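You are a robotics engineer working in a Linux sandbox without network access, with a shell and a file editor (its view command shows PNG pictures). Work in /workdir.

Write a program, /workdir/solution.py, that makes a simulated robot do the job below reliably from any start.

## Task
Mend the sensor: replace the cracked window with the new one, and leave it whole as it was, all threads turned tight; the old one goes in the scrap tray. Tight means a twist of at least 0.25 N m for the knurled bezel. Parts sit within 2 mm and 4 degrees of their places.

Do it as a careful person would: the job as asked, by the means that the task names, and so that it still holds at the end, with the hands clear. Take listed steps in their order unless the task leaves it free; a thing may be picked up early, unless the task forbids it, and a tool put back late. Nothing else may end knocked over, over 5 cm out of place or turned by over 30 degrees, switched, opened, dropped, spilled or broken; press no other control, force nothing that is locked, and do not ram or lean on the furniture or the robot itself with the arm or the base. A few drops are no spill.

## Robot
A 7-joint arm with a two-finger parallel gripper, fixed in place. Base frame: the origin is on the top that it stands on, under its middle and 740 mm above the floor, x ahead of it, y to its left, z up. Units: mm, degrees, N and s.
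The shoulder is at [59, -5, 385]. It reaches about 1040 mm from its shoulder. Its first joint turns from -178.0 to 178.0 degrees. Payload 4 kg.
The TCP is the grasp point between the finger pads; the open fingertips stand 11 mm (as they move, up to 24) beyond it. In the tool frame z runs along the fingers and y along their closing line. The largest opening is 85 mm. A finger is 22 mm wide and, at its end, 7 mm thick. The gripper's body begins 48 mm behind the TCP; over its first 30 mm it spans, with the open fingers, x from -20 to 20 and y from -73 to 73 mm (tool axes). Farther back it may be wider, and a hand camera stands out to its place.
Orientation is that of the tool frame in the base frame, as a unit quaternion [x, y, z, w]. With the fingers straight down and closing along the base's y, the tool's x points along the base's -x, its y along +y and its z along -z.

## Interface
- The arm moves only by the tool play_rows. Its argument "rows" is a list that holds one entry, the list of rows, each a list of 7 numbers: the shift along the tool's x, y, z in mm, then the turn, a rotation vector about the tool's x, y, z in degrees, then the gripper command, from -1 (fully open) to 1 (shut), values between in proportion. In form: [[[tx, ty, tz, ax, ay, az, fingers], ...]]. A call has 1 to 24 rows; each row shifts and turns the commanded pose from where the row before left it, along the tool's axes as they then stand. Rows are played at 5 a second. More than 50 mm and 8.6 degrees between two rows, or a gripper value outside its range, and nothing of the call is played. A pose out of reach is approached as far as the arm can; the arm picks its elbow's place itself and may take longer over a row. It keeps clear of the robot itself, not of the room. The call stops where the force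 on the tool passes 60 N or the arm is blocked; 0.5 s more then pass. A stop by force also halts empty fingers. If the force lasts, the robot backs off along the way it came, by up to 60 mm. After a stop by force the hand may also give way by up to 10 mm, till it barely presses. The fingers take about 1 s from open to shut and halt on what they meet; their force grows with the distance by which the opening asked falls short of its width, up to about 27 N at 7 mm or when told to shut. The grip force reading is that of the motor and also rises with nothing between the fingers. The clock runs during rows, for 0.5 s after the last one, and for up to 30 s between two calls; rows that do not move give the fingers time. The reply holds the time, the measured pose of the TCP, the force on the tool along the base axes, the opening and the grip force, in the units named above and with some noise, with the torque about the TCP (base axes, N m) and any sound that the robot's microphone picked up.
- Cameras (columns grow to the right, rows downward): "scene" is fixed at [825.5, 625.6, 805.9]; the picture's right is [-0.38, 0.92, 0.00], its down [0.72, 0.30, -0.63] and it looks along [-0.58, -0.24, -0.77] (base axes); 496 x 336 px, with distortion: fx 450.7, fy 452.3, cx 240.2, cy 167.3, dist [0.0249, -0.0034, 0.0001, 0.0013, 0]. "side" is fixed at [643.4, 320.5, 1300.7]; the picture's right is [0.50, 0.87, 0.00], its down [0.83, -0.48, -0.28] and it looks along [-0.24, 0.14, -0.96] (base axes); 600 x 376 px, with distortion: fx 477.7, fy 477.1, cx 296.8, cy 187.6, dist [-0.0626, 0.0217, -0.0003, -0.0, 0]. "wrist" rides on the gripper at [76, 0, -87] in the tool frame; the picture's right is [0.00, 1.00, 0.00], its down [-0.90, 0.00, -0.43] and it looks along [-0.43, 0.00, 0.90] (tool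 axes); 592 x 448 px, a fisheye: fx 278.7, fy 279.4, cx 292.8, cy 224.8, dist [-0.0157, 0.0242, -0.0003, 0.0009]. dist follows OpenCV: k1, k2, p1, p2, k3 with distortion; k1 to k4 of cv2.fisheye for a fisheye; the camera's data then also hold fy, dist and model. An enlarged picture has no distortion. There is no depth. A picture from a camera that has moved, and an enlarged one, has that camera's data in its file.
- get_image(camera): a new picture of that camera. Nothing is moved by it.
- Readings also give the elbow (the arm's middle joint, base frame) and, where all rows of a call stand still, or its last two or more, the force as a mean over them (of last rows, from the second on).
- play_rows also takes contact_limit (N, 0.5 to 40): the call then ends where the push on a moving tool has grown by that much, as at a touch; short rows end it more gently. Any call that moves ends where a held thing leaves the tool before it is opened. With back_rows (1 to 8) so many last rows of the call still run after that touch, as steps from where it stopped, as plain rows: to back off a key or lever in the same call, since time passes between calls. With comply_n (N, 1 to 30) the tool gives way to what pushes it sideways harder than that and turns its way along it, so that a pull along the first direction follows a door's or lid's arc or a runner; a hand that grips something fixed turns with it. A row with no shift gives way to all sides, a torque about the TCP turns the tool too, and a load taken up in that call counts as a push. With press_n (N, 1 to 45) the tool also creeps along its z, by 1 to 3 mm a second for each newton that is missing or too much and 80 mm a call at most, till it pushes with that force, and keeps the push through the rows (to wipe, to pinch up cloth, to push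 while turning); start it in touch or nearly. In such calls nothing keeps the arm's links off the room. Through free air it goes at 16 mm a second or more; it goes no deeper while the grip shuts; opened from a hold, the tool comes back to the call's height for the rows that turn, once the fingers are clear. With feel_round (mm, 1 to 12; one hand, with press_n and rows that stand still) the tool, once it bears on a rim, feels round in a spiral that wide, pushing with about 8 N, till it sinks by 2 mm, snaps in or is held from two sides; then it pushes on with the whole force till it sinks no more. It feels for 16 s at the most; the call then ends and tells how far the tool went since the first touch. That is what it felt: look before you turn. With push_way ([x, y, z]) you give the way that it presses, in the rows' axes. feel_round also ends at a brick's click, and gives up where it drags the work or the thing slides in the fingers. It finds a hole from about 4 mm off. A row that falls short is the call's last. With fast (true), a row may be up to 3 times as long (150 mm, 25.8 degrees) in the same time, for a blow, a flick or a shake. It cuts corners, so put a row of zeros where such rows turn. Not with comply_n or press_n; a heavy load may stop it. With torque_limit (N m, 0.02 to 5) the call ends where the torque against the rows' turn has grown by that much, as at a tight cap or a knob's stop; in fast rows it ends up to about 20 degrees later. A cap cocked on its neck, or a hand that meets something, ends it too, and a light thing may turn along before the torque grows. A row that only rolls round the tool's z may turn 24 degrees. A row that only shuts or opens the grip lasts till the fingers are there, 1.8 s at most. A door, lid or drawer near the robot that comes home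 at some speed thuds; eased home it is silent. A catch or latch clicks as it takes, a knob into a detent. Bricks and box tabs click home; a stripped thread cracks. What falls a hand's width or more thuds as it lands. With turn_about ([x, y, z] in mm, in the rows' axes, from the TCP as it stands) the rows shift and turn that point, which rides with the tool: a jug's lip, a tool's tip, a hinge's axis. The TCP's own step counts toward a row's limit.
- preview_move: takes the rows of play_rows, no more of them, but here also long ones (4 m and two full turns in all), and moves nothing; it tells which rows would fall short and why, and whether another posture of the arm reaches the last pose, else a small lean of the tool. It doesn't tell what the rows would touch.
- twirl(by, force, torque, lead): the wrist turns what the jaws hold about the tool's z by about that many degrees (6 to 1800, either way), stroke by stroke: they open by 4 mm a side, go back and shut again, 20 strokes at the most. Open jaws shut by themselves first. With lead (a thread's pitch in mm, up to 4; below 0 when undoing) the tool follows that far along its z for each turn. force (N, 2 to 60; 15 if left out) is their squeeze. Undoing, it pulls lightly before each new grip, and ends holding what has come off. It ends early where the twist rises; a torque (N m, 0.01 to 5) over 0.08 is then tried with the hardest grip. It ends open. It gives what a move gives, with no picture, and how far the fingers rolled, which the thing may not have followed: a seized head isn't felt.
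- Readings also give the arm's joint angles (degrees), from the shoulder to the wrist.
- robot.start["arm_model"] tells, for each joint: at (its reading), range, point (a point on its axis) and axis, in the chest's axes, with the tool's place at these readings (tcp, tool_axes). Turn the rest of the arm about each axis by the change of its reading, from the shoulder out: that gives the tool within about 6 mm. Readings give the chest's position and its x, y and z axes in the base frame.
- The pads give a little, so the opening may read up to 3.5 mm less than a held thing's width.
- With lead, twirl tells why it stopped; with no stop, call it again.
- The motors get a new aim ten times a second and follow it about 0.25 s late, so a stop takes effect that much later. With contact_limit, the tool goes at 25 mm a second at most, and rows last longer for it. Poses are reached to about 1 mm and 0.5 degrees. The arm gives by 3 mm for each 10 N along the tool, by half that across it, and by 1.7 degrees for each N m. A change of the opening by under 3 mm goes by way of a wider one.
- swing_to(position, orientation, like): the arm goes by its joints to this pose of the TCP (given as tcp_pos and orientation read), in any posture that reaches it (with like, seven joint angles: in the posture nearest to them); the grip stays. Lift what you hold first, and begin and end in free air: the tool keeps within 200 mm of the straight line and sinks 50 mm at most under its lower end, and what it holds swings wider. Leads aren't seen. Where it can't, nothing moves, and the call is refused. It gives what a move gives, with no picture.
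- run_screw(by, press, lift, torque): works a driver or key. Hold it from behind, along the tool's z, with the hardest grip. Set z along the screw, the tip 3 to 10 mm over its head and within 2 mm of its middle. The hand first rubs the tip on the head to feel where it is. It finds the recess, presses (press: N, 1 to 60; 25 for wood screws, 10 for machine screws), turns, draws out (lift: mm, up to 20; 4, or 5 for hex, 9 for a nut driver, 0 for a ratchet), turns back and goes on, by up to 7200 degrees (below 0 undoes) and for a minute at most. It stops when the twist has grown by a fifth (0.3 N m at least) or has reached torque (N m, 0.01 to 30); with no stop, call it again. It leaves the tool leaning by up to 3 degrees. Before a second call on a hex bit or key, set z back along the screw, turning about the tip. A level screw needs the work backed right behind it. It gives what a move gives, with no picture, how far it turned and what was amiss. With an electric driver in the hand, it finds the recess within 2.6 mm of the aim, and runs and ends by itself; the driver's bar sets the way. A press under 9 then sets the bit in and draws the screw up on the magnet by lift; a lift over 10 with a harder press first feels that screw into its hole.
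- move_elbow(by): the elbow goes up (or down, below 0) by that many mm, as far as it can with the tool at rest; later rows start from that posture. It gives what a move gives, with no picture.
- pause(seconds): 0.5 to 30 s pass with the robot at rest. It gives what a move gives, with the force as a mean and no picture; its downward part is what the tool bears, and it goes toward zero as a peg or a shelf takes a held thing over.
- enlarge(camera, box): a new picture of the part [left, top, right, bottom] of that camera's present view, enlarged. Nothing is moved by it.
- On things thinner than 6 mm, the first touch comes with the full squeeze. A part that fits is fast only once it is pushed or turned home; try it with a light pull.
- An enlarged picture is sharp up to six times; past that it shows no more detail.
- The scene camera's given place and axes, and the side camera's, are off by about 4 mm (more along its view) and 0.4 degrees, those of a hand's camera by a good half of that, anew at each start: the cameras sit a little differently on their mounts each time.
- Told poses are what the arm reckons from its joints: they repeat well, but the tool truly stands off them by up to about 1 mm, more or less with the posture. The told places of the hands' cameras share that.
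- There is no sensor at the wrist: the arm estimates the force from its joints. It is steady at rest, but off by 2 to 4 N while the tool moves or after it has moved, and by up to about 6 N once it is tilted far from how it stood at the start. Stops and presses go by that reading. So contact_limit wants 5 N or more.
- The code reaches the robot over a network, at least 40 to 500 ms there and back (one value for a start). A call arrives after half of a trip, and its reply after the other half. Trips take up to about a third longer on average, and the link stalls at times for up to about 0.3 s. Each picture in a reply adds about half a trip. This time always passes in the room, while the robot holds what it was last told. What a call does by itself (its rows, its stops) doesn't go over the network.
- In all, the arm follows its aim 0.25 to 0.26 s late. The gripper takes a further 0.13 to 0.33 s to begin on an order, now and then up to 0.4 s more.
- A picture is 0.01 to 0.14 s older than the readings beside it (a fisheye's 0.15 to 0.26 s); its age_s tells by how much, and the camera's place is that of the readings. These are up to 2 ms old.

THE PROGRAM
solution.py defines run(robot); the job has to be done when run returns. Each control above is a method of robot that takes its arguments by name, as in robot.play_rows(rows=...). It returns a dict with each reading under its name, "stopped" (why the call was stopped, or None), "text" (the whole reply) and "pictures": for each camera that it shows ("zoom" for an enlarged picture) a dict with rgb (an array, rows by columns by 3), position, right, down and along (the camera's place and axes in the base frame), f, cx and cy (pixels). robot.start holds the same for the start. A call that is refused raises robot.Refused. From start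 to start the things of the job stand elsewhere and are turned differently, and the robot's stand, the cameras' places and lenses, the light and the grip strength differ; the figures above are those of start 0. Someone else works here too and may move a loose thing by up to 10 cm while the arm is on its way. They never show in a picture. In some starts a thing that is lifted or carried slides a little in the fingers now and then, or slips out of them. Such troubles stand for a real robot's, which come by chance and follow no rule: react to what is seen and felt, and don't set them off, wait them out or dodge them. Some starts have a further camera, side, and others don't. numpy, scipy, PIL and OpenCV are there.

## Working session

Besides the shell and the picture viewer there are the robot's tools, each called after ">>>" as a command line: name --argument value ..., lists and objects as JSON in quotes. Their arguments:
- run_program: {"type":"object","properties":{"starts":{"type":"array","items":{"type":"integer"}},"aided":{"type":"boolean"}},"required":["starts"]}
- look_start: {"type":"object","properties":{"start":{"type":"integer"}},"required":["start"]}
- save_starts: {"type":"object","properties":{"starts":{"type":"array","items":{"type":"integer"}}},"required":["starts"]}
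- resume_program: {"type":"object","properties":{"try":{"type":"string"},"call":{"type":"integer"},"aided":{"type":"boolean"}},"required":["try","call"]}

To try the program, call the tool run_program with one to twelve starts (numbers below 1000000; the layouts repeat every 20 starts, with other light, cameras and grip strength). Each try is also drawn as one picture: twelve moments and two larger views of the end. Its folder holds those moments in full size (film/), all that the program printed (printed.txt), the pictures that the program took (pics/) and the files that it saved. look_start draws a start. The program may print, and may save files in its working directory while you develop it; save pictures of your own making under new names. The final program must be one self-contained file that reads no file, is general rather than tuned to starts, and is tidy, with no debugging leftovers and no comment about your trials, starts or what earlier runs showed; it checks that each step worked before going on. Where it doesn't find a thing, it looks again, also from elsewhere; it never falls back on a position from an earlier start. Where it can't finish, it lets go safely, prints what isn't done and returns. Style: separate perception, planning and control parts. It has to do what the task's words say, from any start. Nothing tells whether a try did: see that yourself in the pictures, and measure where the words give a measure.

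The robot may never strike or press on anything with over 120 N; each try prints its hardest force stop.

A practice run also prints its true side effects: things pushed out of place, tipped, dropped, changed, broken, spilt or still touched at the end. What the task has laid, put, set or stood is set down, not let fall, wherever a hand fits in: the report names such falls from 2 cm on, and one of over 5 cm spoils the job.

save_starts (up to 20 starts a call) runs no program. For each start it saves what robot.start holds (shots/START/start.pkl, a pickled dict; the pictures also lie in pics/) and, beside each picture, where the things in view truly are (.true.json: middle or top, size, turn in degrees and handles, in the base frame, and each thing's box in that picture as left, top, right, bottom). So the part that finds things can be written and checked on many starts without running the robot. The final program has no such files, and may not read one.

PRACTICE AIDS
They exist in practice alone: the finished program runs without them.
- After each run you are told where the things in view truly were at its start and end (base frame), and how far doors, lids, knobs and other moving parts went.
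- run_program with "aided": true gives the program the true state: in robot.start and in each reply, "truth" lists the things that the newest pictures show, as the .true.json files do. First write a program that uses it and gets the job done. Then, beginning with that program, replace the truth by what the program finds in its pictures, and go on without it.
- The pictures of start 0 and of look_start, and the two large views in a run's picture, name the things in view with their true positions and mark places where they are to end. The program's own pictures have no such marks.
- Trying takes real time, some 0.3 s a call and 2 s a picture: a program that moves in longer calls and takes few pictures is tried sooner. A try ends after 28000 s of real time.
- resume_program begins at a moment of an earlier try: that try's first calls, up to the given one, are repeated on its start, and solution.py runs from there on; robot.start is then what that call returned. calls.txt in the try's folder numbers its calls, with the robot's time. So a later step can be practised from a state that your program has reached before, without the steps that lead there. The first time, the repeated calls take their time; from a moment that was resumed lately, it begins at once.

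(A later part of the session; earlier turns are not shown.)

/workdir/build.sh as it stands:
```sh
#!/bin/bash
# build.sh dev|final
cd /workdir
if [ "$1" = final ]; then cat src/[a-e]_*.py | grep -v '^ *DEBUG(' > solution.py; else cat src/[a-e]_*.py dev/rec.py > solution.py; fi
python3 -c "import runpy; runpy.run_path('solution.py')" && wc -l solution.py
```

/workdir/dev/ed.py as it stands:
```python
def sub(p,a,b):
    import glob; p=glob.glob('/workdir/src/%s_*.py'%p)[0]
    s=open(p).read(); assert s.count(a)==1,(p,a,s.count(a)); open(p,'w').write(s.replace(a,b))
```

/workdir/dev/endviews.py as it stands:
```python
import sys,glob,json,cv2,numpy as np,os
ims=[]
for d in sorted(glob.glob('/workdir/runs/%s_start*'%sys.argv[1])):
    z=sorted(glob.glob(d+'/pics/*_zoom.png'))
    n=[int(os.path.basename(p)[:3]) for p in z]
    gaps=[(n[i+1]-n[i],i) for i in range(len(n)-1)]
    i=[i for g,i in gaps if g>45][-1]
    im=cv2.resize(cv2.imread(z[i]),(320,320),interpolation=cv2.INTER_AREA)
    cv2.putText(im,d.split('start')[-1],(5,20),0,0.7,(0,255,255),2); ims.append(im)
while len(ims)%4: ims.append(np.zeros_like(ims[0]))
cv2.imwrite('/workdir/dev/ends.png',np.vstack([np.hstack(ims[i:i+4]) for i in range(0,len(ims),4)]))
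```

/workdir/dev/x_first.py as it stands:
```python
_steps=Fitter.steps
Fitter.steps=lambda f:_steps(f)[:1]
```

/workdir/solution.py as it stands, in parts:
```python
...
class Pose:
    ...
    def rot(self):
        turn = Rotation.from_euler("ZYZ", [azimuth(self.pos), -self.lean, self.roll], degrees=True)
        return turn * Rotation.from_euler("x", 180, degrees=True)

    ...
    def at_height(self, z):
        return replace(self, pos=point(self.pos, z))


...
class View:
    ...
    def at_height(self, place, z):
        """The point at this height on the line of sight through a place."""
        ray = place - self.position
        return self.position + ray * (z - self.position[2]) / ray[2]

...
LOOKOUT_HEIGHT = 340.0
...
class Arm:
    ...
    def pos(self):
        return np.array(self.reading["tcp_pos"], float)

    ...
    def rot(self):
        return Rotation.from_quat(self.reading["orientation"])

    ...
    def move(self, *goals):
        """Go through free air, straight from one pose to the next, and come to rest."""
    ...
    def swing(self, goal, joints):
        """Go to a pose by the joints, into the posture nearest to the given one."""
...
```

```bash
cd /workdir; cat src/e_job.py
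```

```text
# ---------------------------------------------------------------------------
# The job: finding things
# ---------------------------------------------------------------------------

class Scout:
    """Moves the hand camera about and keeps track of where things are."""

    def __init__(self, arm, eyes):
        self.arm, self.eyes = arm, eyes
        self.sensor = self.tray = self.space = None
        self.places = {}

    def travel(self, goal):
        """Go to a pose, and arrive with the arm in its usual posture."""
        self._right_wrist()
        self._go(goal)
        if self._right_wrist():
            self._go(goal)
        self.arm.raise_elbow()

    def _go(self, goal):
        self.arm.move(*(self.space.route(self.arm.aim, goal) if self.space else [goal]))

    def _right_wrist(self):
        """Turn a flipped wrist back, high up and with the hand empty; tell whether that was done."""
        if self.arm.held_width or not self.arm.wrist_flipped:
            return False
        self.straighten()
        return True

    def straighten(self):
        """Go high over the sensor and take up the usual posture there."""
        lookout = Pose(point(self.sensor, LOOKOUT_HEIGHT + 40))
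        self._go(replace(lookout, roll=self.arm.aim.roll))
        self.arm.swing(lookout, posture(lookout))

    def seat_of(self, part):
        return Place(point(self.sensor, part.seat), UP)

    def find_sensor(self):
        """Find the sensor in the pictures at hand, or else from other lookouts, and go over it."""
        self.arm.move(self.arm.aim.at_height(LOOKOUT_HEIGHT + 40))
        for direction in (None, 20, 80, -40, -100):
            if direction is not None:
                lookout = Pose(point(SHOULDER + 450 * heading(direction), LOOKOUT_HEIGHT))
                self.arm.swing(lookout, posture(lookout))
            for camera in ["wrist", *self.eyes.fixed_cameras]:
                head = self._pick_out(HEAD, camera, self.eyes.wide(camera), 2)
                if head:
                    self.sensor = head.centre
                    lookout = Pose(point(self.sensor, LOOKOUT_HEIGHT))
                    self.arm.swing(lookout, posture(lookout))
                    return
        raise GiveUp("the sensor was not found")

    def measure_sensor(self):
        """Learn how the hand camera sits by looking at the sensor from three sides, then find its axis."""
        self.arm.open()
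        self.sensor = self._sight_sensor(80, 120)[1]
        sightings = [self._sight_sensor(32, roll) for roll in (120, 0, -120)]
        self.sensor, disagreement = self.eyes.calibrate(sightings)
        DEBUG("CAL", self.sensor, self.eyes.mount_error, disagreement)
        if disagreement > 2.0:
            raise Mishap("the views of the sensor disagree")
        self.sensor = self._sight_sensor(32, 0)[1]
        self.places.update({part: self.seat_of(part) for part in (BEZEL, SEAL, OLD_WINDOW)})

    def _sight_sensor(self, height, roll):
        """Look at the closed sensor from so high over it; give the tool's turn and the bezel's middle."""
        self.travel(Pose(point(self.sensor, HEAD.seat + height), roll))
        head = self.eyes.measure(HEAD, self.seat_of(HEAD))
        if head is None:
            raise Mishap("the bezel was not recognised from close by")
        return self.arm.rot, head.centre

    def survey(self, wanted=None, tries=1, over=None):
        """Look over the table from high up: map it, find the tray and look for a wanted part."""
        self.travel(within_reach(Pose(point(self.sensor if over is None else over, LOOKOUT_HEIGHT), -90.0)))
        self.arm.open()
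        views, trays = [], []
        for roll, cameras in ((-90, ["wrist"]), (0, ["wrist"]), (90, ["wrist", *self.eyes.fixed_cameras])):
            self.arm.roll_to(roll)
            for camera in cameras:
                views.append(self.eyes.wide(camera))
                trays.append(find_tray(views[-1]))
                if wanted and wanted not in self.places:
                    self._note(wanted, self._pick_out(wanted, camera, views[-1], tries))
        self.arm.raise_elbow()
        self.tray = next(filter(None, trays), None)
        self.space = Workspace(height_limits(views), self.sensor, self.tray, self.arm.meets_body)

    def lookouts(self):
        """Places to look from: over the sensor first, then round it."""
        direction = azimuth(self.sensor)
        return [self.sensor] + [SHOULDER + reach * heading(direction + side)
                                for reach, side in ((620, 0), (450, -35), (450, 35), (300, 0))]

    def _note(self, part, place):
        if place:
            self.places[part] = place
        else:
            self.places.pop(part, None)

    def _is_twin(self, part, centre):
        """Whether the other window is known to be at this point."""
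        twin = self.places.get({WINDOW: OLD_WINDOW, OLD_WINDOW: WINDOW}.get(part))
        return twin is not None and np.linalg.norm(twin.centre - centre) < 25

    def _pick_out(self, part, camera, view, tries):
        """Enlarge the likeliest places in a wide view until one shows the part."""
        likely = [centre for _, centre in sorted(likely_places(part, view), key=lambda entry: -entry[0])
                  if not self._is_twin(part, centre)]
        for centre in likely[:tries]:
            place, close = self.eyes.sight(part, Place(centre - part.height / 2 * UP, UP), camera)
            if place and self._is_real(part, place, close):
                return place
        return None

    def _is_real(self, part, place, view):
        """Tell the part from a printed picture of it, and one window from the other."""
        if part is HEAD:
            seal = view.colours_at(place.centre + circle(14, 10.5, 24)) == BLUE
            return place.tilt < 6 and abs(place.centre[2] - part.seat) < 25 and seal.mean() > 0.25
        at_sensor = flat_distance(place.centre, self.sensor) < 80
        if not (at_sensor or bare_share(part, place, view) or lies_square(part, place, view)):
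            return False
        if lowest(part, place) < -25 or self._is_twin(part, place.centre):
            return False
        return not part.reversible or place.tilt > 15 or part in windows_like(place, view)

    def search(self, part):
        """Find a part whose place is not known."""
        self.survey(part)
        for roll in (90, 0, -90):
            if part not in self.places:
                self.travel(Pose(point(self.sensor, TRAVEL_HEIGHTS[1]), roll))
                place, view = self.eyes.sight(part, self.seat_of(part))
                on_sensor = place and self._is_real(part, place, view)
                self._note(part, place if on_sensor else self._pick_out(part, "wrist", self.eyes.wide(), 2))
        for over in self.lookouts():
            if part not in self.places:
                self.survey(part, 3, over)
        if part not in self.places:
            raise GiveUp(f"the {part.name} was not found")

    def inspect(self, part):
        """Bring the open hand over a part and measure its place from there."""
        for _ in range(6):
            if part not in self.places:
                self.search(part)
            near = self.places.pop(part)
            place = self._look_closely(part, near)
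            self._note(part, place)
            if place and np.linalg.norm(place.centre - near.centre) < 12:
                return place
        raise Mishap(f"the {part.name} was not recognised from close by")

    def _look_closely(self, part, near):
        """The place of a part that should be near a point, or None; where light glares, try other sides."""
        hover = self.space.grasp(part, near).shifted(HOVER * UP)
        sides = [replace(hover, roll=roll) for roll in (0, 75, 150, -75, -150) if abs(roll - hover.roll) > 40]
        found = None
        for pose in [hover, *sides]:
            if pose is not hover and (self.space.crowding(pose, FULL_OPENING) or self.arm.meets_body(pose)):
                continue
            self.travel(pose)
            if self.arm.opening < part.width + FINGER_ROOM - 3:
                self.arm.open(part.width + FINGER_ROOM)
            place, view = self.eyes.sight(part, near)
            if place and self._is_real(part, place, view):
                found = place
                if lies_square(part, place, view):
                    break
            if view is None or not glares(part, near, view):
                break
        return found

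    def see_tray(self):
        """Look where the tray is now."""
        for over in [None, *self.lookouts()]:
            if over is not None:
                self.travel(within_reach(Pose(point(over, TRAVEL_HEIGHTS[-1]))))
            for camera in ["wrist", *self.eyes.fixed_cameras]:
                self.tray = find_tray(self.eyes.wide(camera))
                if self.tray:
                    return self.tray
        raise GiveUp("the scrap tray was not found")

    def is_seated(self, part, rise=0.0, slack=2.0):
        """Look whether a part sits square on the sensor, so much above its final place."""
        seat = Place(point(self.sensor, part.seat + rise), UP)
        for roll in (0, 75, -75, 150):
            self.travel(grasp_pose(part, seat, roll).shifted(35 * UP))
            place = self.eyes.measure(part, seat)
            DEBUG("SEATED", part.name, place and place.centre - seat.centre, place and place.tilt)
            if (place and place.tilt < 4 and flat_distance(place.centre, seat.centre) < 2.5
                    and abs(place.centre[2] - seat.centre[2]) < slack):
                return True
        return False


# ---------------------------------------------------------------------------
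# The job: handling the parts
# ---------------------------------------------------------------------------

class Fitter:
    """Carries out the steps of the repair, and mends what goes wrong in them."""

    STROKE = 142.0
    MOST_MISHAPS = 14

    def __init__(self, robot):
        self.arm = Arm(robot)
        self.eyes = Eyes(robot, self.arm)
        self.scout = Scout(self.arm, self.eyes)
        self.part = self.held = None
        self.mishaps = 0

    def persist(self, step, *args):
        """Repeat a step until it works."""
        while True:
            try:
                return step(*args)
            except Mishap as mishap:
                self.recover(mishap)

    def recover(self, mishap):
        """Empty the hand, back off, straighten the arm and map the table anew."""
        self.mishaps += 1
        if self.mishaps > self.MOST_MISHAPS:
            raise GiveUp(str(mishap))
        print(f"Trying again, as {mishap}.")
        self.persist(self.let_go)
        if self.scout.space:
            self.persist(self.scout.straighten)
            self.persist(self.scout.survey, self.part)

    def let_go(self):
        """Set down what the hand carries, or else open it, and lift it clear."""
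        if self.held and self.arm.held_width:
            if self.arm.pos[2] < TRAVEL_HEIGHTS[0]:
                self.arm.move(within_reach(self.arm.aim.shifted(25 * UP)))
            self.park()
            return
        self.held = None
        if self.arm.held_width:
            self.arm.open(self.arm.held_width + FINGER_ROOM)
        if self.arm.pos[2] < TRAVEL_HEIGHTS[1]:
            self.arm.move(within_reach(self.arm.aim.shifted(HOVER * UP)))

    def grip(self, part, place, grasp):
        """Take hold of a part from above and lift it off."""
        self.scout.travel(grasp.shifted(HOVER * UP))
        self.arm.open(part.width + FINGER_ROOM)
        self.arm.settle(0.7)
        if self.arm.feel(grasp.pos[2], step=5.0):
            if self.arm.pos[2] - grasp.pos[2] > part.height - part.grip - 3:
                raise Mishap(f"the fingers met something beside the {part.name}")
            self.arm.move(self.arm.aim.shifted(1.5 * UP))
        self.arm.shut_on(part.width)
        back = self.arm.rot.inv()
        held = Place(back.apply(place.centre - self.arm.pos) * [1, 0, 1], back.apply(place.axis))
        if not self.lift_off(part, held):
            raise Mishap(f"the {part.name} did not come up")

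    def lift_off(self, part, held):
        """Pull lightly on the gripped part; tell whether it came."""
        self.part, start = part, self.arm.aim
        place = self.scout.places.pop(part)
        if self.arm.feel(start.pos[2] + 10, force=9.0):
            self.arm.move(start)
            self.scout.places[part] = place
            return False
        self.held = held
        return True

    def release(self):
        """Open the fingers on the part that has been set down, and note its place."""
        pos, rot = self.arm.pos, self.arm.rot
        self.scout.places[self.part] = Place(pos + rot.apply(self.held.centre), rot.apply(self.held.axis))
        self.held = None
        self.withdraw(self.part)

    def withdraw(self, part):
        self.arm.open(part.width + FINGER_ROOM)
        self.arm.move(self.arm.aim.shifted(35 * UP))

    def set_down(self, spot, lean):
        """Lower the held part onto a spot until it touches, and let go."""
        self.scout.travel(landing_pose(self.part, self.held, spot, lean).shifted(40 * UP))
        seen = self.eyes.in_hand(self.part, self.held)
        self.held = seen or self.held
        landing = landing_pose(self.part, self.held, spot, lean).pos[2]
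        self.scout.space.mark(self.part, spot)
        touched = self.arm.feel(landing + 6, step=5.0) or self.arm.feel(landing - 12, step=2.0)
        DEBUG("DOWN", self.part.name, self.held.centre, self.held.axis, touched, self.arm.pos[2] - landing)
        if not touched or self.arm.pos[2] > landing + (7 if seen else 20):
            raise Mishap(f"the {self.part.name} did not come down where it should")
        self.release()

    def park(self, for_tipping=False):
        """Set the held part on a free spot; if wanted, on one with room to tip it upright afterwards."""
        lean = resting_lean(self.held)
        upright = abs(lean - upright_lean(self.held)) < 20
        leans = (LEAN_OUT, LEAN_IN, 0.0) if for_tipping and not upright else (lean, 0.0)
        self.set_down(self.scout.space.free_spot(self.part, leans), lean)

    def pick_up(self, part, place):
        """Lift a part from wherever it is."""
        if part is BEZEL and place.tilt < 8 and flat_distance(place.centre, self.scout.sensor) < 3:
            self.unscrew(place.centre[2] - part.seat)
        else:
            self.grip(part, place, self.scout.space.grasp(part, place))

    def take_off(self, part):
        """See to it that a part is off the sensor and lies on the table."""
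        for _ in range(3):
            place = self.scout.inspect(part)
            if lowest(part, place) < 2.5:
                return
            self.pick_up(part, place)
            self.park()
        raise Mishap(f"the {part.name} did not stay on the table")

    def stand_up(self, part):
        """Get a part to stand upright on the table, within a plain grasp; give its place and that grasp."""
        for _ in range(6):
            place = self.scout.inspect(part)
            grasp = self.scout.space.grasp(part, place)
            if place.tilt < 8 and lowest(part, place) < 2.5 and not grasp.lean:
                return place, grasp
            turn = self.scout.space.quarter_turn(part, place)
            if turn:
                self.tip_over(part, place, *turn)
            else:
                self.pick_up(part, place)
                self.park(for_tipping=True)
        raise Mishap(f"the {part.name} would not stand upright")

    def tip_over(self, part, place, grasp, lean):
        """Lift a part with one lean of the hand and put it back with another."""
        spot = point(place.centre, 0.0)
        self.grip(part, place, grasp)
        self.arm.move(grasp.shifted(30 * UP), landing_pose(part, self.held, spot, lean).shifted(40 * UP))
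        self.set_down(spot, lean)

    def regrip_bezel(self, rise, roll):
        """Take a fresh hold of the bezel, which stands so high on its thread."""
        self.arm.open(BEZEL.width + FINGER_ROOM)
        grasp = grasp_pose(BEZEL, self.scout.seat_of(BEZEL), self.arm.aim.roll).shifted(rise * UP)
        self.arm.move(grasp.at_height(self.arm.aim.pos[2]))
        self.arm.roll_to(roll)
        if self.arm.feel(grasp.pos[2], step=5.0):
            raise Mishap("the fingers met something beside the bezel")
        self.arm.settle(0.6)
        self.arm.shut_on(BEZEL.width)

    def unscrew(self, rise):
        """Undo the bezel stroke by stroke until a light pull lifts it off."""
        held = Place((fingertip(BEZEL.width) + BEZEL.grip - BEZEL.height / 2) * UP, -UP)
        rise = 0.0 if rise < 1.0 else min(rise, THREAD_LENGTH)
        for _ in range(12):
            undone = rise == THREAD_LENGTH
            self.regrip_bezel(rise, -self.STROKE)
            if self.arm.roll_to(0.0 if undone else self.STROKE, THREAD_PITCH, turn=14.0):
                raise Mishap("the bezel would not turn")
            if undone and self.lift_off(BEZEL, held):
                return
            rise = min(rise + 2 * self.STROKE / 360 * THREAD_PITCH, THREAD_LENGTH)
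        raise GiveUp("the bezel does not come off")

    def scrap(self):
        """See to it that the cracked window lies in the tray."""
        for _ in range(3):
            place = self.scout.inspect(OLD_WINDOW)
            if lowest(OLD_WINDOW, place) < TRAY_FLOOR + 4 and self.scout.see_tray().margin(place.centre) > 10:
                return
            tray = self.scout.tray or self.scout.see_tray()
            self.grip(OLD_WINDOW, place, self.scout.space.grasp(OLD_WINDOW, place))
            for _ in range(4):
                spot = point(tray.centre, TRAY_FLOOR)
                lean = least_lean(OLD_WINDOW, self.held, spot)
                landing = landing_pose(OLD_WINDOW, self.held, spot, lean)
                self.scout.travel(landing.at_height(TRAVEL_HEIGHTS[0]))
                tray = self.scout.see_tray()
                if flat_distance(tray.centre, spot) < 6:
                    break
            self.set_down(spot, lean)
        raise Mishap("the cracked window did not stay in the tray")

    def insert(self, part, rise):
        """Bring a part over the sensor and ease it down until it is so much above its final place."""
        self.grip(part, *self.stand_up(part))
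        seat = point(self.scout.sensor, part.seat + rise)
        above = seat + (24.0 if part is BEZEL else 12.0) * UP
        self.scout.travel(pose_for(self.held, above + 12 * UP, 0.0))
        for nudge in [np.zeros(3), *circle(1.0, 0.0, 3), *-circle(1.5, 0.0, 3)]:
            self.held, lean = self.check_hold()
            start, home = pose_for(self.held, above + nudge, lean), pose_for(self.held, seat, lean).pos[2]
            self.arm.move(start)
            for height in (home + 7, home - 6):
                self.arm.settle()
                if self.arm.feel(height, step=1.5):
                    break
            DEBUG("INSERT", part.name, self.held.centre, self.held.axis, self.arm.pos[:2] - start.pos[:2], self.arm.pos[2] - home)
            if self.arm.pos[2] < home + 1.5:
                self.release()
                return
            self.arm.move(start)
        raise Mishap(f"the {part.name} did not go into its place")

    def check_hold(self):
        """Look how the part sits in the fingers; give that and the lean that sets it square."""
        held = self.eyes.in_hand(self.part, self.held)
        if held is None:
            raise Mishap(f"the {self.part.name} was not recognised in the fingers")
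        self.held, lean = held, upright_lean(held)
        grip = held.centre[2] + self.part.height / 2 - fingertip(self.part.width)
        tilted = abs(lean) > 12 or abs(held.axis[1]) > 0.07
        if tilted or abs(held.centre[0]) > 8 or grip < self.part.grip - 3.5:
            raise Mishap(f"the {self.part.name} has shifted in the fingers")
        return held, lean if abs(lean) > 2.5 else 0.0

    def assemble(self):
        """Stack the new window, the seal ring and the bezel, going back where a lower one is upset."""
        stack = [WINDOW, SEAL, BEZEL]
        done = 0
        while done < len(stack):
            try:
                self.put_on(stack[done])
                done += 1
            except Mishap as mishap:
                self.recover(mishap)
                self.persist(self.take_off, stack[done])
                while done and not self.persist(self.scout.is_seated, stack[done - 1]):
                    done -= 1
                    self.persist(self.take_off, stack[done])

    def put_on(self, part):
        """Bring a part into its final place and look whether it sits there."""
        rise = THREAD_LENGTH if part is BEZEL else 0.0
        self.insert(part, rise)
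        if not self.scout.is_seated(part, rise):
            raise Mishap(f"the {part.name} does not sit square")
        if part is BEZEL:
            self.run_down()
            if not self.scout.is_seated(HEAD, slack=1.2):
                raise Mishap("the bezel binds above its seat")

    def run_down(self):
        """Turn the bezel down its thread until the twist begins to rise."""
        rise = THREAD_LENGTH
        for _ in range(10):
            self.regrip_bezel(rise, self.STROKE)
            self.arm.move(self.arm.aim.shifted(-0.5 * UP))
            met = self.arm.roll_to(-self.STROKE, THREAD_PITCH, turn=14.0, torque_limit=1.2 * TIGHT)
            rise = max(rise - (self.STROKE - self.arm.aim.roll) / 360 * THREAD_PITCH, 0.0)
            DEBUG("RUN", met, self.arm.aim.roll, rise)
            if met and rise < 0.3:
                break
        self.withdraw(BEZEL)

    def tighten(self):
        """Turn the seated bezel on briskly until the pads slip on it, then measure the twist it bears."""
        self.scout.travel(grasp_pose(BEZEL, self.scout.seat_of(BEZEL)).shifted(35 * UP))
        for _ in range(3):
            for _ in range(3):
                self.regrip_bezel(0.0, self.STROKE / 2)
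                self.arm.roll_to(-self.STROKE / 2, turn=16.0, torque_limit=6 * TIGHT)
            twist = self.twist_borne()
            DEBUG("TWIST", twist)
            if twist > TIGHT + TWIST_NOISE:
                self.withdraw(BEZEL)
                print(f"The bezel bears a twist of {twist:.2f} N m.")
                return
        raise GiveUp(f"the bezel was only shown to bear {twist:.2f} N m")

    def twist_borne(self):
        """Strain the gripped bezel over one ridge of its knurl, let go, and give the twist that it took."""
        readings = []
        for _ in range(8):
            self.arm.roll_to(self.arm.aim.roll - 3.0)
            readings.extend(self.arm.twists(3))
        self.arm.open(BEZEL.width + FINGER_ROOM)
        return np.percentile(np.abs(readings - self.arm.twists(5).mean()), 90)

    def stand_clear(self):
        self.arm.open()
        self.scout.travel(within_reach(self.arm.aim.at_height(max(TRAVEL_HEIGHTS[1], self.arm.aim.pos[2]))))

    def steps(self):
        return [("find the sensor", self.scout.find_sensor),
                ("find the new window", self.scout.search, WINDOW),
                ("measure the sensor", self.scout.measure_sensor),
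                ("take off the bezel", self.take_off, BEZEL),
                ("take off the seal ring", self.take_off, SEAL),
                ("put the cracked window in the tray", self.scrap),
                ("put on the new window, the seal ring and the bezel", self.assemble),
                ("turn the bezel tight", self.tighten),
                ("check that the cracked window is still in the tray", self.scrap),
                ("lift the hand clear", self.stand_clear)]


def run(robot):
    fitter = Fitter(robot)
    steps = fitter.steps()
    try:
        while steps:
            fitter.persist(*steps[0][1:])
            DEBUG("DONE", steps[0][0])
            steps.pop(0)
        print("The window is replaced, the bezel is tight and the old window lies in the tray.")
    except (GiveUp, robot.Refused) as reason:
        print(f"Stopped, as {reason}. Not done: {'; '.join(step[0] for step in steps)}.")
        try:
            fitter.let_go()
        except (Mishap, robot.Refused) as trouble:
            print(f"The hand could not be cleared, as {trouble}.")
```

```bash
cd /workdir; cat src/a_head.py src/c_planning.py; python3 dev/endviews.py 064
```

```text
"""Replace the cracked window of a laser sensor.

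The bezel is unscrewed and parked, the seal ring is parked, the cracked window
goes into the scrap tray, and then the new window, the seal ring and the bezel
go back on and the bezel is turned tight. Units: mm, degrees, N, N m.
"""
from dataclasses import dataclass, replace
from functools import cached_property

import cv2
import numpy as np
from scipy import ndimage
from scipy.optimize import least_squares
from scipy.spatial.transform import Rotation

# ---------------------------------------------------------------------------
# Dimensions and shared types
# ---------------------------------------------------------------------------

UP = np.array([0.0, 0.0, 1.0])

SHOULDER = np.array([60.0, 0.0, 385.0])
UPPER_ARM, FOREARM, HAND_LENGTH = 420.8, 314.4, 309.5
FOLDED, STRETCHED = 243.0, 708.0  # least and greatest distance of the wrist from the shoulder
FULL_OPENING = 85.3
FINGER_HALF_WIDTH = 11.0

UNSEEN, TABLE, PALE, DARK, BLUE, RED, ORANGE = range(7)

TIGHT, TWIST_NOISE = 0.25, 0.04
THREAD_PITCH, THREAD_TURNS = 1.5, 3.0
THREAD_LENGTH = THREAD_PITCH * THREAD_TURNS
SENSOR_TIERS = ((32.0, 98.0), (64.0, 68.0), (110.0, 36.0))  # radius and greatest height within it
TRAY_LENGTH, TRAY_WIDTH, TRAY_HEIGHT, TRAY_FLOOR = 140.0, 110.0, 28.0, 4.0


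@dataclass(frozen=True)
class Part:
    """A round part. Its edges are circles, each a height over its middle and a radius."""
    name: str
    colours: tuple
    width: float
    height: float
    rim: tuple      # the upper outer edge; the lower one mirrors it
    bores: tuple    # the inner edges
    seat: float     # height of its middle when it is in place on the sensor
    grip: float     # how far over its foot the fingertips take it
    reversible: bool = False
    sunk: bool = False  # only its upper face shows


WINDOW = Part("new window", (PALE, RED), 34.0, 16.0, (7.8, 16.75),
              ((8.0, 13.45), (0.0, 0.0), (-8.0, 13.45)), 80.0, 7.5, reversible=True)
OLD_WINDOW = replace(WINDOW, name="cracked window")
SEAL = Part("seal ring", (BLUE,), 42.0, 12.0, (5.7, 21.0),
            ((6.0, 12.9), (0.8, 12.7), (-6.0, 18.5)), 88.0, 1.5)
BEZEL = Part("bezel", (DARK,), 54.0, 29.0, (14.2, 26.9),
             ((14.5, 16.4), (13.2, 15.6), (-14.5, 23.4)), 83.5, 4.0)
HEAD = replace(BEZEL, name="sensor", bores=((14.5, 16.4), (11.4, 15.2), (10.5, 12.9), (5.3, 12.7)))


@dataclass(frozen=True, eq=False)
class Place:
    """Where a part is: its middle, and its axis from foot to top."""
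    centre: np.ndarray
    axis: np.ndarray

    @property
    def tilt(self):
        return np.degrees(np.arccos(np.clip(self.axis[2], -1, 1)))


def lowest(part, place):
    """Height of the lowest point of a part."""
    tilt = np.radians(place.tilt)
    return place.centre[2] - (part.height * abs(np.cos(tilt)) + part.width * np.sin(tilt)) / 2


class Mishap(Exception):
    """A step went wrong in a way that looking and trying again may cure."""


class GiveUp(Exception):
    """The job cannot be finished."""


def point(xy, z):
    return np.array([xy[0], xy[1], z], float)


def unit(vector):
    return vector / np.maximum(np.linalg.norm(vector, axis=-1, keepdims=True), 1e-9)


def wrap(angle):
    return (angle + 180.0) % 360.0 - 180.0


def bearing(vector):
    return np.degrees(np.arctan2(vector[1], vector[0]))


def heading(angle):
    return np.array([np.cos(np.radians(angle)), np.sin(np.radians(angle)), 0.0])


def circle(radius, height, count):
    angles = np.linspace(0, 2 * np.pi, count, endpoint=False)
    return np.column_stack([radius * np.cos(angles), radius * np.sin(angles), np.full(count, height)])


def flat_distance(a, b):
    return np.linalg.norm(np.asarray(a)[..., :2] - np.asarray(b)[..., :2], axis=-1)


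def azimuth(xy):
    """Direction in which the arm reaches out to a place."""
    return bearing(np.asarray(xy[:2]) - SHOULDER[:2])


def fingertip(opening):
    """How far the fingertips stand beyond the TCP at this opening."""
    return 0.935 * np.sqrt(57.15 ** 2 - (opening / 2 - 4.9) ** 2) - 29.2


@dataclass(frozen=True, eq=False)
class Pose:
    """A tool pose, told relative to the vertical plane of the arm.

    With roll and lean at zero the fingers point down and the hand camera is
    on the side away from the base. Roll is counter-clockwise seen from above;
    lean points the fingers away from the base.
    """
    pos: np.ndarray
    roll: float = 0.0
    lean: float = 0.0

    @property
    def rot(self):
        turn = Rotation.from_euler("ZYZ", [azimuth(self.pos), -self.lean, self.roll], degrees=True)
        return turn * Rotation.from_euler("x", 180, degrees=True)

    def shifted(self, shift):
        return replace(self, pos=self.pos + shift)

    def at_height(self, z):
        return replace(self, pos=point(self.pos, z))


def blend(a, b, share):
    """The pose that lies this share of the way from a to b."""
    return Pose(a.pos + share * (b.pos - a.pos), a.roll + share * (b.roll - a.roll),
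                a.lean + share * (b.lean - a.lean))


# ---------------------------------------------------------------------------
# Planning: reach, grasps, free places and routes
# ---------------------------------------------------------------------------

HOVER = 50.0
FINGER_ROOM = 18.0
TRAVEL_HEIGHTS = (140.0, 200.0, 260.0, 320.0)
LOOKOUT_HEIGHT = 340.0
LEAN_IN, LEAN_OUT = -30.0, 60.0
NEAREST_SPOT = 345.0  # nearer to the shoulder, the robot's own stand hems the hand in


def shoulder_to_wrist(pose):
    return pose.pos - pose.rot.apply(HAND_LENGTH * UP) - SHOULDER


def posture(pose):
    """Joint angles that reach a pose with the elbow up, or None if it is out of reach."""
    wrist = shoulder_to_wrist(pose)
    span = np.linalg.norm(wrist)
    if not FOLDED + 15 < span < STRETCHED:
        return None
    elbow = np.degrees(np.arccos((span ** 2 - UPPER_ARM ** 2 - FOREARM ** 2) / (2 * UPPER_ARM * FOREARM)))
    shoulder = np.degrees(np.arccos(wrist[2] / span)
                          - np.arccos((UPPER_ARM ** 2 + span ** 2 - FOREARM ** 2) / (2 * UPPER_ARM * span)))
    bend = 180 - shoulder - elbow - pose.lean
    joints = [azimuth(pose.pos), shoulder, 0, elbow, 0, bend, pose.roll]
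    return [float(joint) for joint in joints] if abs(bend) < 112 else None


def within_reach(pose):
    """The pose, with the least change of lean that lets the arm reach it."""
    for change in sorted(range(-60, 61, 3), key=abs):
        leaned = replace(pose, lean=pose.lean + change)
        if posture(leaned):
            return leaned
    raise Mishap("a place is out of reach")


def roll_apart(start, goal):
    """Poses between two others that keep the roll apart from a large change of lean, lest the wrist flip."""
    if abs(start.lean - goal.lean) < 20:
        return []
    upright, leaned = sorted((start, goal), key=lambda pose: abs(pose.lean))
    return [replace(upright, roll=leaned.roll)]


def way_along(corners):
    return [blend(*leg, share) for leg in zip(corners, corners[1:]) for share in np.linspace(0, 1, 25)]


def bridge(start, goal, height):
    """The corners of a way at this height, leaning out only so far that the arm never folds up fully."""
    least_span = min(FOLDED + 7, np.linalg.norm(shoulder_to_wrist(start)) - 0.5)
    raised = [end.at_height(max(height, end.pos[2])) for end in (start, goal)]
    for most_lean in np.arange(LEAN_OUT, LEAN_IN, -5):
        up, over = (within_reach(replace(end, lean=min(end.lean, most_lean))) for end in raised)
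        corners = [up, *roll_apart(up, over), over]
        way = way_along([start, *corners, goal])
        if all(np.linalg.norm(shoulder_to_wrist(pose)) > least_span for pose in way):
            break
    return corners


def can_work_at(pose):
    return bool(posture(pose) and posture(pose.shifted(HOVER * UP)))


def hand_points(opening):
    """Points on the underside of the hand, in the tool's axes."""
    half, tip = opening / 2, fingertip(opening)
    finger = [(half, tip), (half + 7, tip), (half + 20, tip - 25), (min(half + 32, 73), -38), (68, -62)]
    return np.vstack([[(x, side * y, z) for y, z in finger for side in (1, -1) for x in (-11, 0, 11)],
                      [(x, y, -68) for x in (55, 80, 105) for y in (-25, 0, 25)],
                      circle(20, -48, 4), *(circle(46, z, 8) for z in (-100, -170, -240, -310))])


def grasp_pose(part, place, roll=0.0, lean=0.0):
    """The tool pose in which the fingers take a part across its width."""
    foot = lowest(part, place)
    level = min((0.0, TRAY_FLOOR, part.seat - part.height / 2), key=lambda z: abs(z - foot))
    rise = level - foot if abs(level - foot) < 2.0 or foot < 0 else 0.0
    depth = part.height / 2 - part.grip
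    if lean or 8 < place.tilt < 172:
        depth = max(depth, 5.0)
    along = Pose(place.centre, roll, lean).rot.apply(UP)
    tips = place.centre + rise * UP + depth * along
    tips[2] = max(tips[2], foot + rise + 1.5 + FINGER_HALF_WIDTH * abs(np.sin(np.radians(lean))))
    return Pose(tips - fingertip(part.width) * along, roll, lean)


def pose_for(held, centre, lean):
    """The tool pose that brings the middle of the held part to a point."""
    return Pose(centre - Pose(centre, 0.0, lean).rot.apply(held.centre), 0.0, lean)


def landing_pose(part, held, spot, lean):
    """The tool pose in which the held part, or else a fingertip, comes down on a spot."""
    pose = pose_for(held, spot, lean)
    corners = [(x, 0, fingertip(part.width)) for x in (FINGER_HALF_WIDTH, -FINGER_HALF_WIDTH)]
    tips = pose.pos + pose.rot.apply(corners)
    low = min(lowest(part, Place(spot, pose.rot.apply(held.axis))), *tips[:, 2])
    return pose.shifted((spot[2] - low) * UP)


def least_lean(part, held, spot):
    """The least lean with which the held part can be carried over a spot and set down on it."""
    for lean in sorted(range(-30, 49, 3), key=abs):
        pose = landing_pose(part, held, spot, lean)
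        if posture(pose.shifted(-12 * UP)) and posture(pose.at_height(TRAVEL_HEIGHTS[0])):
            return lean
    raise GiveUp(f"the place for the {part.name} is out of reach")


def upright_lean(held):
    """The lean of the tool at which the held part is upright."""
    return np.degrees(np.arctan2(held.axis[0], -held.axis[2]))


def resting_lean(held):
    """The lean at which the held part can be set down, upright if that can be reached."""
    lean = upright_lean(held)
    if not LEAN_IN - 12 < lean < LEAN_OUT + 12:
        lean = (lean - LEAN_IN) % 90 + LEAN_IN
    return 0.0 if abs(lean) < 3 else float(np.clip(lean, LEAN_IN, LEAN_OUT))


class Workspace:
    """A map of how high things stand on the table, and the plans that depend on it."""

    MARGINS = ((0, 20.0), (8, 4.0), (24, 1.0))  # distance kept and the cost of each point within it

    def __init__(self, tops, sensor, tray, meets_body):
        self.sensor, self.meets_body = sensor, meets_body
        distance = flat_distance(MAP, sensor)
        self.tops = np.minimum(tops, np.select([distance < radius for radius, _ in SENSOR_TIERS],
                                               [top for _, top in SENSOR_TIERS], np.inf))
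        if tray:
            self.tops[tray.margin(MAP) > -12] = TRAY_HEIGHT
            self.tops[tray.margin(MAP) > 12] = TRAY_FLOOR
        self.layers = self._widened(self.tops)

    def _widened(self, tops):
        sizes = [(2 * int(margin / MAP_STEP) + 1,) * 2 for margin, _ in self.MARGINS]
        return [cv2.dilate(tops, cv2.getStructuringElement(cv2.MORPH_ELLIPSE, size)) for size in sizes]

    def _without(self, part, place):
        own = flat_distance(MAP, place.centre) < part.width / 2 + 6
        return self._widened(np.where(own & (self.tops < 150), 0.0, self.tops))

    def mark(self, part, centre):
        covered = flat_distance(MAP, centre) < part.width / 2
        self.tops[covered] = np.maximum(self.tops[covered], part.height)
        self.layers = self._widened(self.tops)

    def crowding(self, pose, opening, layers=None):
        """How near the hand comes to things in a pose; zero if it is well clear."""
        points = pose.pos + pose.rot.apply(hand_points(opening))
        cells = ((points[:, :2] - MAP_CORNER) / MAP_STEP)[:, ::-1]
        return sum(cost * (sample(tops, cells, order=0) > np.maximum(points[:, 2], 0)).sum()
                   for tops, (_, cost) in zip(layers or self.layers, self.MARGINS))

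    def is_open(self, part, pose, layers):
        """Whether the hand can take or leave a part in this pose."""
        return (can_work_at(pose) and not self.crowding(pose, part.width + FINGER_ROOM, layers)
                and not self.meets_body(pose))

    def grasp(self, part, place):
        """The reachable grasp of a part that keeps the hand clearest of other things."""
        if 20 < place.tilt < 160:
            across = bearing(place.axis) - azimuth(place.centre)
            turns = [(wrap(across + flip), lean) for flip in (0, 180) for lean in range(-10, 21, 5)]
        else:
            turns = [(roll, 0) for roll in range(-150, 151, 15)] + [(0, lean) for lean in range(-30, 61, 5)]
        layers = self._without(part, place)
        poses = [grasp_pose(part, place, roll, lean) for roll, lean in turns if abs(roll) < 170]
        poses = [pose for pose in poses if can_work_at(pose)
                 and self.crowding(pose.at_height(TRAVEL_HEIGHTS[0]), FULL_OPENING, layers) < 100]
        poses.sort(key=lambda pose: self.crowding(pose, part.width + FINGER_ROOM, layers)
                   + 0.02 * abs(pose.roll) + (12 + 0.1 * abs(pose.lean)) * bool(pose.lean))
        for pose in poses:
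            if not self.meets_body(pose):
                return pose
        raise Mishap(f"the hand cannot get at the {part.name}")

    def quarter_turn(self, part, place):
        """A grasp, and a lean to set down with, that tip a part toward upright where it lies; or None."""
        outward = heading(azimuth(place.centre))
        facing = place.axis @ outward
        if lowest(part, place) > 3 or (place.tilt < 172 and abs(facing) < 0.985):
            return None
        way = -1 if facing < -0.5 else 1
        taken = replace(place, centre=place.centre + 3 * way * outward)
        poses = [grasp_pose(part, taken, 0.0, lean) for lean in (LEAN_IN, LEAN_OUT)[::way]]
        layers = self._without(part, place)[:1]
        if all(self.is_open(part, pose, layers) for pose in poses):
            return poses[0], poses[1].lean
        return None

    def free_spot(self, part, leans):
        """A clear spot, at best between the sensor and the base, where the hand can work with these leans."""
        room = ndimage.distance_transform_edt(self.tops == 0)[::2, ::2] * MAP_STEP
        usable = (room > 50) & (flat_distance(MAP[::2, ::2], SHOULDER) > NEAREST_SPOT)
        spots, room = MAP[::2, ::2][usable], room[usable]
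        best = self.sensor - 170 * heading(azimuth(self.sensor))
        spots = spots[np.argsort(flat_distance(spots, best) - 1.5 * np.minimum(room, 80))]
        for layers in (self.layers, self.layers[:-1]):
            for spot in spots:
                outward = heading(azimuth(spot))
                poses = (grasp_pose(part, Place(spot + shift * outward, UP), 0.0, lean)
                         for lean in leans for shift in (-10, 10))
                if all(self.is_open(part, pose, layers) for pose in poses):
                    return spot
        raise Mishap(f"there is no free spot for the {part.name}")

    def route(self, start, goal):
        """Poses that lead from the start to the goal, as low as things on the way allow."""
        if flat_distance(start.pos, goal.pos) < 12 and abs(start.roll - goal.roll) < 20:
            if abs(start.lean - goal.lean) < 10 or abs(start.pos[2] - goal.pos[2]) < HOVER:
                return [goal]
        allowed = max(self.crowding(end, FULL_OPENING) for end in (start, goal))
        for height in TRAVEL_HEIGHTS:
            corners = bridge(start, goal, height)
            if all(self.crowding(pose, FULL_OPENING) <= min(allowed, 19) for pose in way_along(corners)):
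                break
        return [*corners, goal]
```

View /workdir/dev/ends.png

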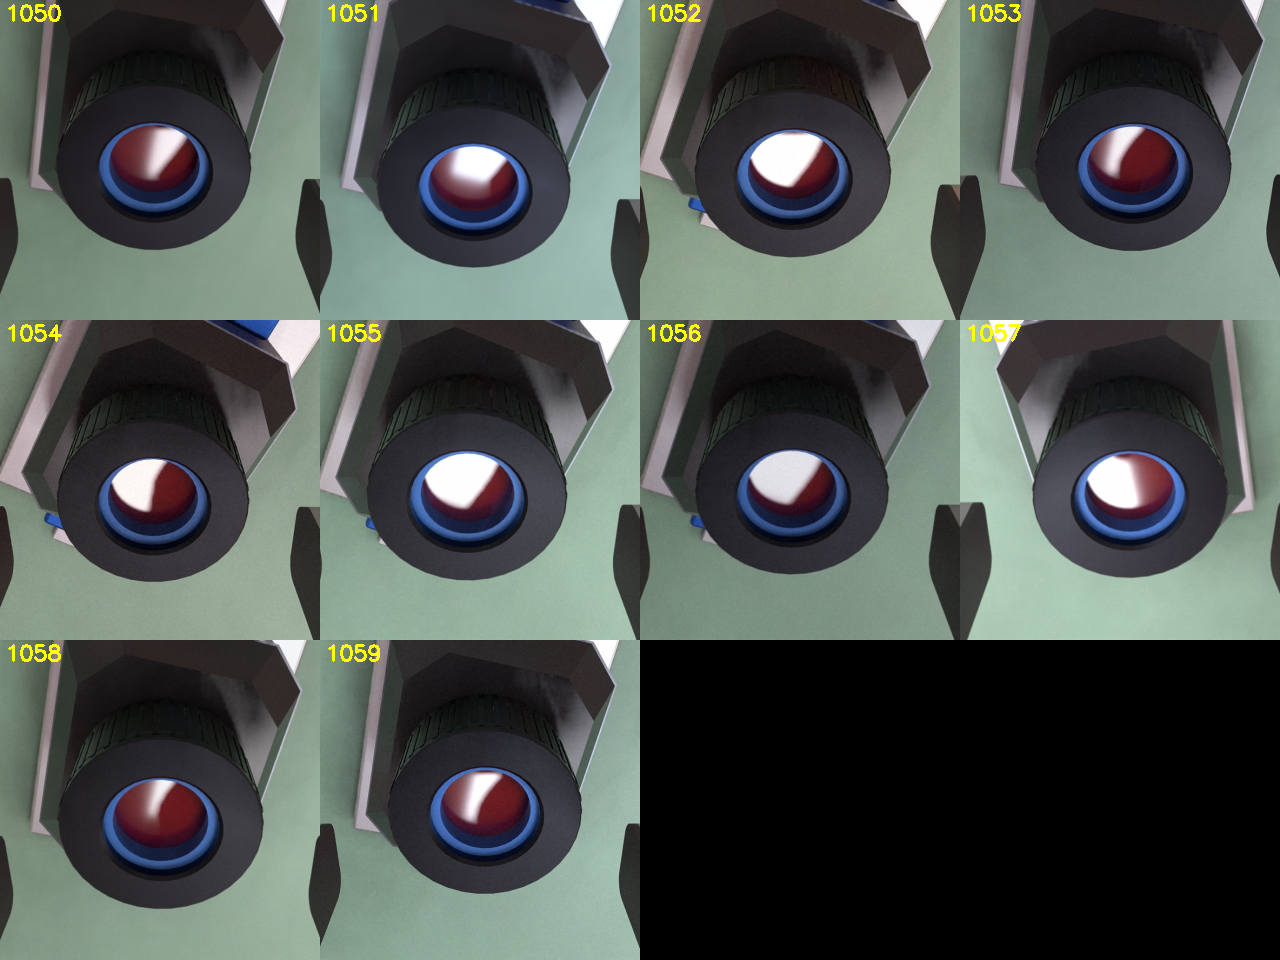

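```bash
cd /workdir/dev; python3 - <<'E'
from ed import sub
sub('d', '''    def swing(self, goal, joints):
        """Go to a pose by the joints, into the posture nearest to the given one."""
        try:
            self.reading = self.robot.swing_to(position=goal.pos.tolist(), like=joints,
                                               orientation=goal.rot.as_quat().tolist())
''', '''    def swing(self, goal, joints=None):
        """Go to a pose by the joints; if joint angles are given, into the posture nearest to them."""
        like = {"like": joints} if joints else {}
        try:
            self.reading = self.robot.swing_to(position=goal.pos.tolist(),
                                               orientation=goal.rot.as_quat().tolist(), **like)
''')
sub('e', '''        self.arm.move(self.arm.aim.at_height(LOOKOUT_HEIGHT + 40))
''', '''        self.arm.swing(self.arm.aim.at_height(LOOKOUT_HEIGHT + 40))
''')
E
cd ..; ./build.sh dev; cat dev/x_first.py >> solution.py
```

```text
1579 solution.py
```

>>> run_program --starts '[1057,297,277,237,203,25,23,240]' --aided true

```text
start 1057: the program ran to its end; ended at 10 s after 6 calls; force stops 0; side effects: none; picture: runs/067_start1057/film.png
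truly, at the start (base frame, mm): new window middle [107.0, 795.0, 8.0], turned -133.0 degrees; seal ring middle [190.0, 550.0, 88.0], turned -90.0 degrees; knurled bezel middle [190.0, 550.0, 83.0], turned -90.0 degrees; cracked window middle [190.0, 550.0, 80.0], turned -90.0 degrees; scrap tray inside top [179.0, 254.0, 4.0], turned -113.0 degrees; scrap tray middle [179.0, 254.0, 14.0], turned -113.0 degrees
truly, at the end (base frame, mm): new window middle [107.0, 795.0, 8.0], turned -133.0 degrees; seal ring middle [190.0, 550.0, 88.0], turned -90.0 degrees; knurled bezel middle [190.0, 550.0, 83.0], turned -90.0 degrees; cracked window middle [190.0, 550.0, 80.0], turned -90.0 degrees; scrap tray inside top [179.0, 254.0, 4.0], turned -113.0 degrees; service leaflet middle [533.0, 508.0, 133.0], turned -76.0 degrees; scrap tray middle [179.0, 254.0, 14.0], turned -113.0 degrees
[6] The window is replaced, the bezel is tight and the old window lies in the tray.

start 297: the program ran to its end; ended at 11 s after 6 calls; force stops 0; side effects: none; picture: runs/067_start297/film.png
truly, at the start (base frame, mm): new window middle [107.0, 795.0, 8.0], turned -133.0 degrees; seal ring middle [190.0, 550.0, 88.0], turned -90.0 degrees; knurled bezel middle [190.0, 550.0, 83.0], turned -90.0 degrees; cracked window middle [190.0, 550.0, 80.0], turned -90.0 degrees; scrap tray inside top [179.0, 254.0, 4.0], turned -113.0 degrees
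truly, at the end (base frame, mm): new window middle [107.0, 795.0, 8.0], turned -133.0 degrees; seal ring middle [190.0, 550.0, 88.0], turned -90.0 degrees; knurled bezel middle [190.0, 550.0, 83.0], turned -90.0 degrees; cracked window middle [190.0, 550.0, 80.0], turned -90.0 degrees; scrap tray inside top [179.0, 254.0, 4.0], turned -113.0 degrees; service leaflet middle [533.0, 508.0, 133.0], turned -76.0 degrees; scrap tray middle [179.0, 254.0, 14.0], turned -113.0 degrees
[6] The window is replaced, the bezel is tight and the old window lies in the tray.

start 277: the program ran to its end; ended at 9 s after 6 calls; force stops 0; side effects: none; picture: runs/067_start277/film.png
truly, at the start (base frame, mm): new window middle [107.0, 795.0, 8.0], turned -133.0 degrees; seal ring middle [190.0, 550.0, 88.0], turned -90.0 degrees; knurled bezel middle [190.0, 550.0, 83.0], turned -90.0 degrees; cracked window middle [190.0, 550.0, 80.0], turned -90.0 degrees; scrap tray inside top [179.0, 254.0, 4.0], turned -113.0 degrees
truly, at the end (base frame, mm): new window middle [107.0, 795.0, 8.0], turned -133.0 degrees; seal ring middle [190.0, 550.0, 88.0], turned -90.0 degrees; knurled bezel middle [190.0, 550.0, 83.0], turned -90.0 degrees; cracked window middle [190.0, 550.0, 80.0], turned -90.0 degrees; scrap tray inside top [179.0, 254.0, 4.0], turned -113.0 degrees; service leaflet middle [533.0, 508.0, 133.0], turned -76.0 degrees; scrap tray middle [179.0, 254.0, 14.0], turned -113.0 degrees
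[6] The window is replaced, the bezel is tight and the old window lies in the tray.

start 237: the program ran to its end; ended at 9 s after 6 calls; force stops 0; side effects: none; picture: runs/067_start237/film.png
truly, at the start (base frame, mm): new window middle [107.0, 795.0, 8.0], turned -133.0 degrees; seal ring middle [190.0, 550.0, 88.0], turned -90.0 degrees; knurled bezel middle [190.0, 550.0, 83.0], turned -90.0 degrees; cracked window middle [190.0, 550.0, 80.0], turned -90.0 degrees; scrap tray inside top [179.0, 254.0, 4.0], turned -113.0 degrees; scrap tray middle [179.0, 254.0, 14.0], turned -113.0 degrees
truly, at the end (base frame, mm): new window middle [107.0, 795.0, 8.0], turned -133.0 degrees; seal ring middle [190.0, 550.0, 88.0], turned -90.0 degrees; knurled bezel middle [190.0, 550.0, 83.0], turned -90.0 degrees; cracked window middle [190.0, 550.0, 80.0], turned -90.0 degrees; scrap tray inside top [179.0, 254.0, 4.0], turned -113.0 degrees; service leaflet middle [533.0, 508.0, 133.0], turned -76.0 degrees; scrap tray middle [179.0, 254.0, 14.0], turned -113.0 degrees
[6] The window is replaced, the bezel is tight and the old window lies in the tray.

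start 203: the program ran to its end; ended at 9 s after 7 calls; force stops 0; side effects: none; picture: runs/067_start203/film.png
truly, at the start (base frame, mm): new window middle [172.0, 760.0, 8.0], turned 39.0 degrees; seal ring middle [190.0, 550.0, 88.0], turned -90.0 degrees; knurled bezel middle [190.0, 550.0, 83.0], turned -90.0 degrees; cracked window middle [190.0, 550.0, 80.0], turned -90.0 degrees; scrap tray inside top [92.0, 347.0, 4.0], turned -125.0 degrees; scrap tray middle [92.0, 347.0, 14.0], turned -125.0 degrees
truly, at the end (base frame, mm): new window middle [172.0, 760.0, 8.0], turned 39.0 degrees; seal ring middle [190.0, 550.0, 88.0], turned -90.0 degrees; knurled bezel middle [190.0, 550.0, 83.0], turned -90.0 degrees; cracked window middle [190.0, 550.0, 80.0], turned -90.0 degrees; scrap tray inside top [92.0, 347.0, 4.0], turned -125.0 degrees; service leaflet middle [406.0, 617.0, 133.0], turned -96.0 degrees; scrap tray middle [92.0, 347.0, 14.0], turned -125.0 degrees
[7] The window is replaced, the bezel is tight and the old window lies in the tray.

start 25: the program ran to its end; ended at 12 s after 6 calls; force stops 0; side effects: none; picture: runs/067_start25/film.png
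truly, at the start (base frame, mm): new window middle [127.0, 829.0, 8.0], turned -119.0 degrees; seal ring middle [190.0, 550.0, 88.0], turned -90.0 degrees; knurled bezel middle [190.0, 550.0, 83.0], turned -90.0 degrees; cracked window middle [190.0, 550.0, 80.0], turned -90.0 degrees; scrap tray inside top [121.0, 303.0, 4.0], turned -89.0 degrees; scrap tray middle [121.0, 303.0, 14.0], turned -89.0 degrees; service leaflet middle [497.0, 537.0, 133.0], turned -73.0 degrees
truly, at the end (base frame, mm): new window middle [127.0, 829.0, 8.0], turned -119.0 degrees; seal ring middle [190.0, 550.0, 88.0], turned -90.0 degrees; knurled bezel middle [190.0, 550.0, 83.0], turned -90.0 degrees; cracked window middle [190.0, 550.0, 80.0], turned -90.0 degrees; scrap tray inside top [121.0, 303.0, 4.0], turned -89.0 degrees; service leaflet middle [497.0, 537.0, 133.0], turned -73.0 degrees; scrap tray middle [121.0, 303.0, 14.0], turned -89.0 degrees
[6] The window is replaced, the bezel is tight and the old window lies in the tray.

start 23: the program ran to its end; ended at 10 s after 6 calls; force stops 0; side effects: none; picture: runs/067_start23/film.png
truly, at the start (base frame, mm): new window middle [172.0, 760.0, 8.0], turned 39.0 degrees; seal ring middle [190.0, 550.0, 88.0], turned -90.0 degrees; knurled bezel middle [190.0, 550.0, 83.0], turned -90.0 degrees; cracked window middle [190.0, 550.0, 80.0], turned -90.0 degrees; scrap tray inside top [92.0, 347.0, 4.0], turned -125.0 degrees; scrap tray middle [92.0, 347.0, 14.0], turned -125.0 degrees; service leaflet middle [406.0, 617.0, 133.0], turned -96.0 degrees
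truly, at the end (base frame, mm): new window middle [172.0, 760.0, 8.0], turned 39.0 degrees; seal ring middle [190.0, 550.0, 88.0], turned -90.0 degrees; knurled bezel middle [190.0, 550.0, 83.0], turned -90.0 degrees; cracked window middle [190.0, 550.0, 80.0], turned -90.0 degrees; scrap tray inside top [92.0, 347.0, 4.0], turned -125.0 degrees; service leaflet middle [406.0, 617.0, 133.0], turned -96.0 degrees; scrap tray middle [92.0, 347.0, 14.0], turned -125.0 degrees
[6] The window is replaced, the bezel is tight and the old window lies in the tray.

start 240: the program ran to its end; ended at 9 s after 6 calls; force stops 0; side effects: none; picture: runs/067_start240/film.png
truly, at the start (base frame, mm): new window middle [274.0, 655.0, 8.0], turned -69.0 degrees; seal ring middle [254.0, 453.0, 88.0], turned 45.0 degrees; knurled bezel middle [254.0, 453.0, 83.0], turned 45.0 degrees; cracked window middle [254.0, 453.0, 80.0], turned 45.0 degrees; scrap tray inside top [413.0, 495.0, 4.0], turned 37.0 degrees; service leaflet middle [84.0, 702.0, 133.0], turned 46.0 degrees; seal carton middle [-241.0, 410.0, 30.0], turned 41.0 degrees; window carton middle [-184.0, 226.0, 30.0], turned 52.0 degrees
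truly, at the end (base frame, mm): new window middle [274.0, 655.0, 8.0], turned -69.0 degrees; seal ring middle [254.0, 453.0, 88.0], turned 45.0 degrees; knurled bezel middle [254.0, 453.0, 83.0], turned 45.0 degrees; cracked window middle [254.0, 453.0, 80.0], turned 45.0 degrees; scrap tray inside top [413.0, 495.0, 4.0], turned 37.0 degrees; scrap tray middle [413.0, 495.0, 14.0], turned 37.0 degrees; service leaflet middle [84.0, 702.0, 133.0], turned 46.0 degrees
[6] The window is replaced, the bezel is tight and the old window lies in the tray.
```

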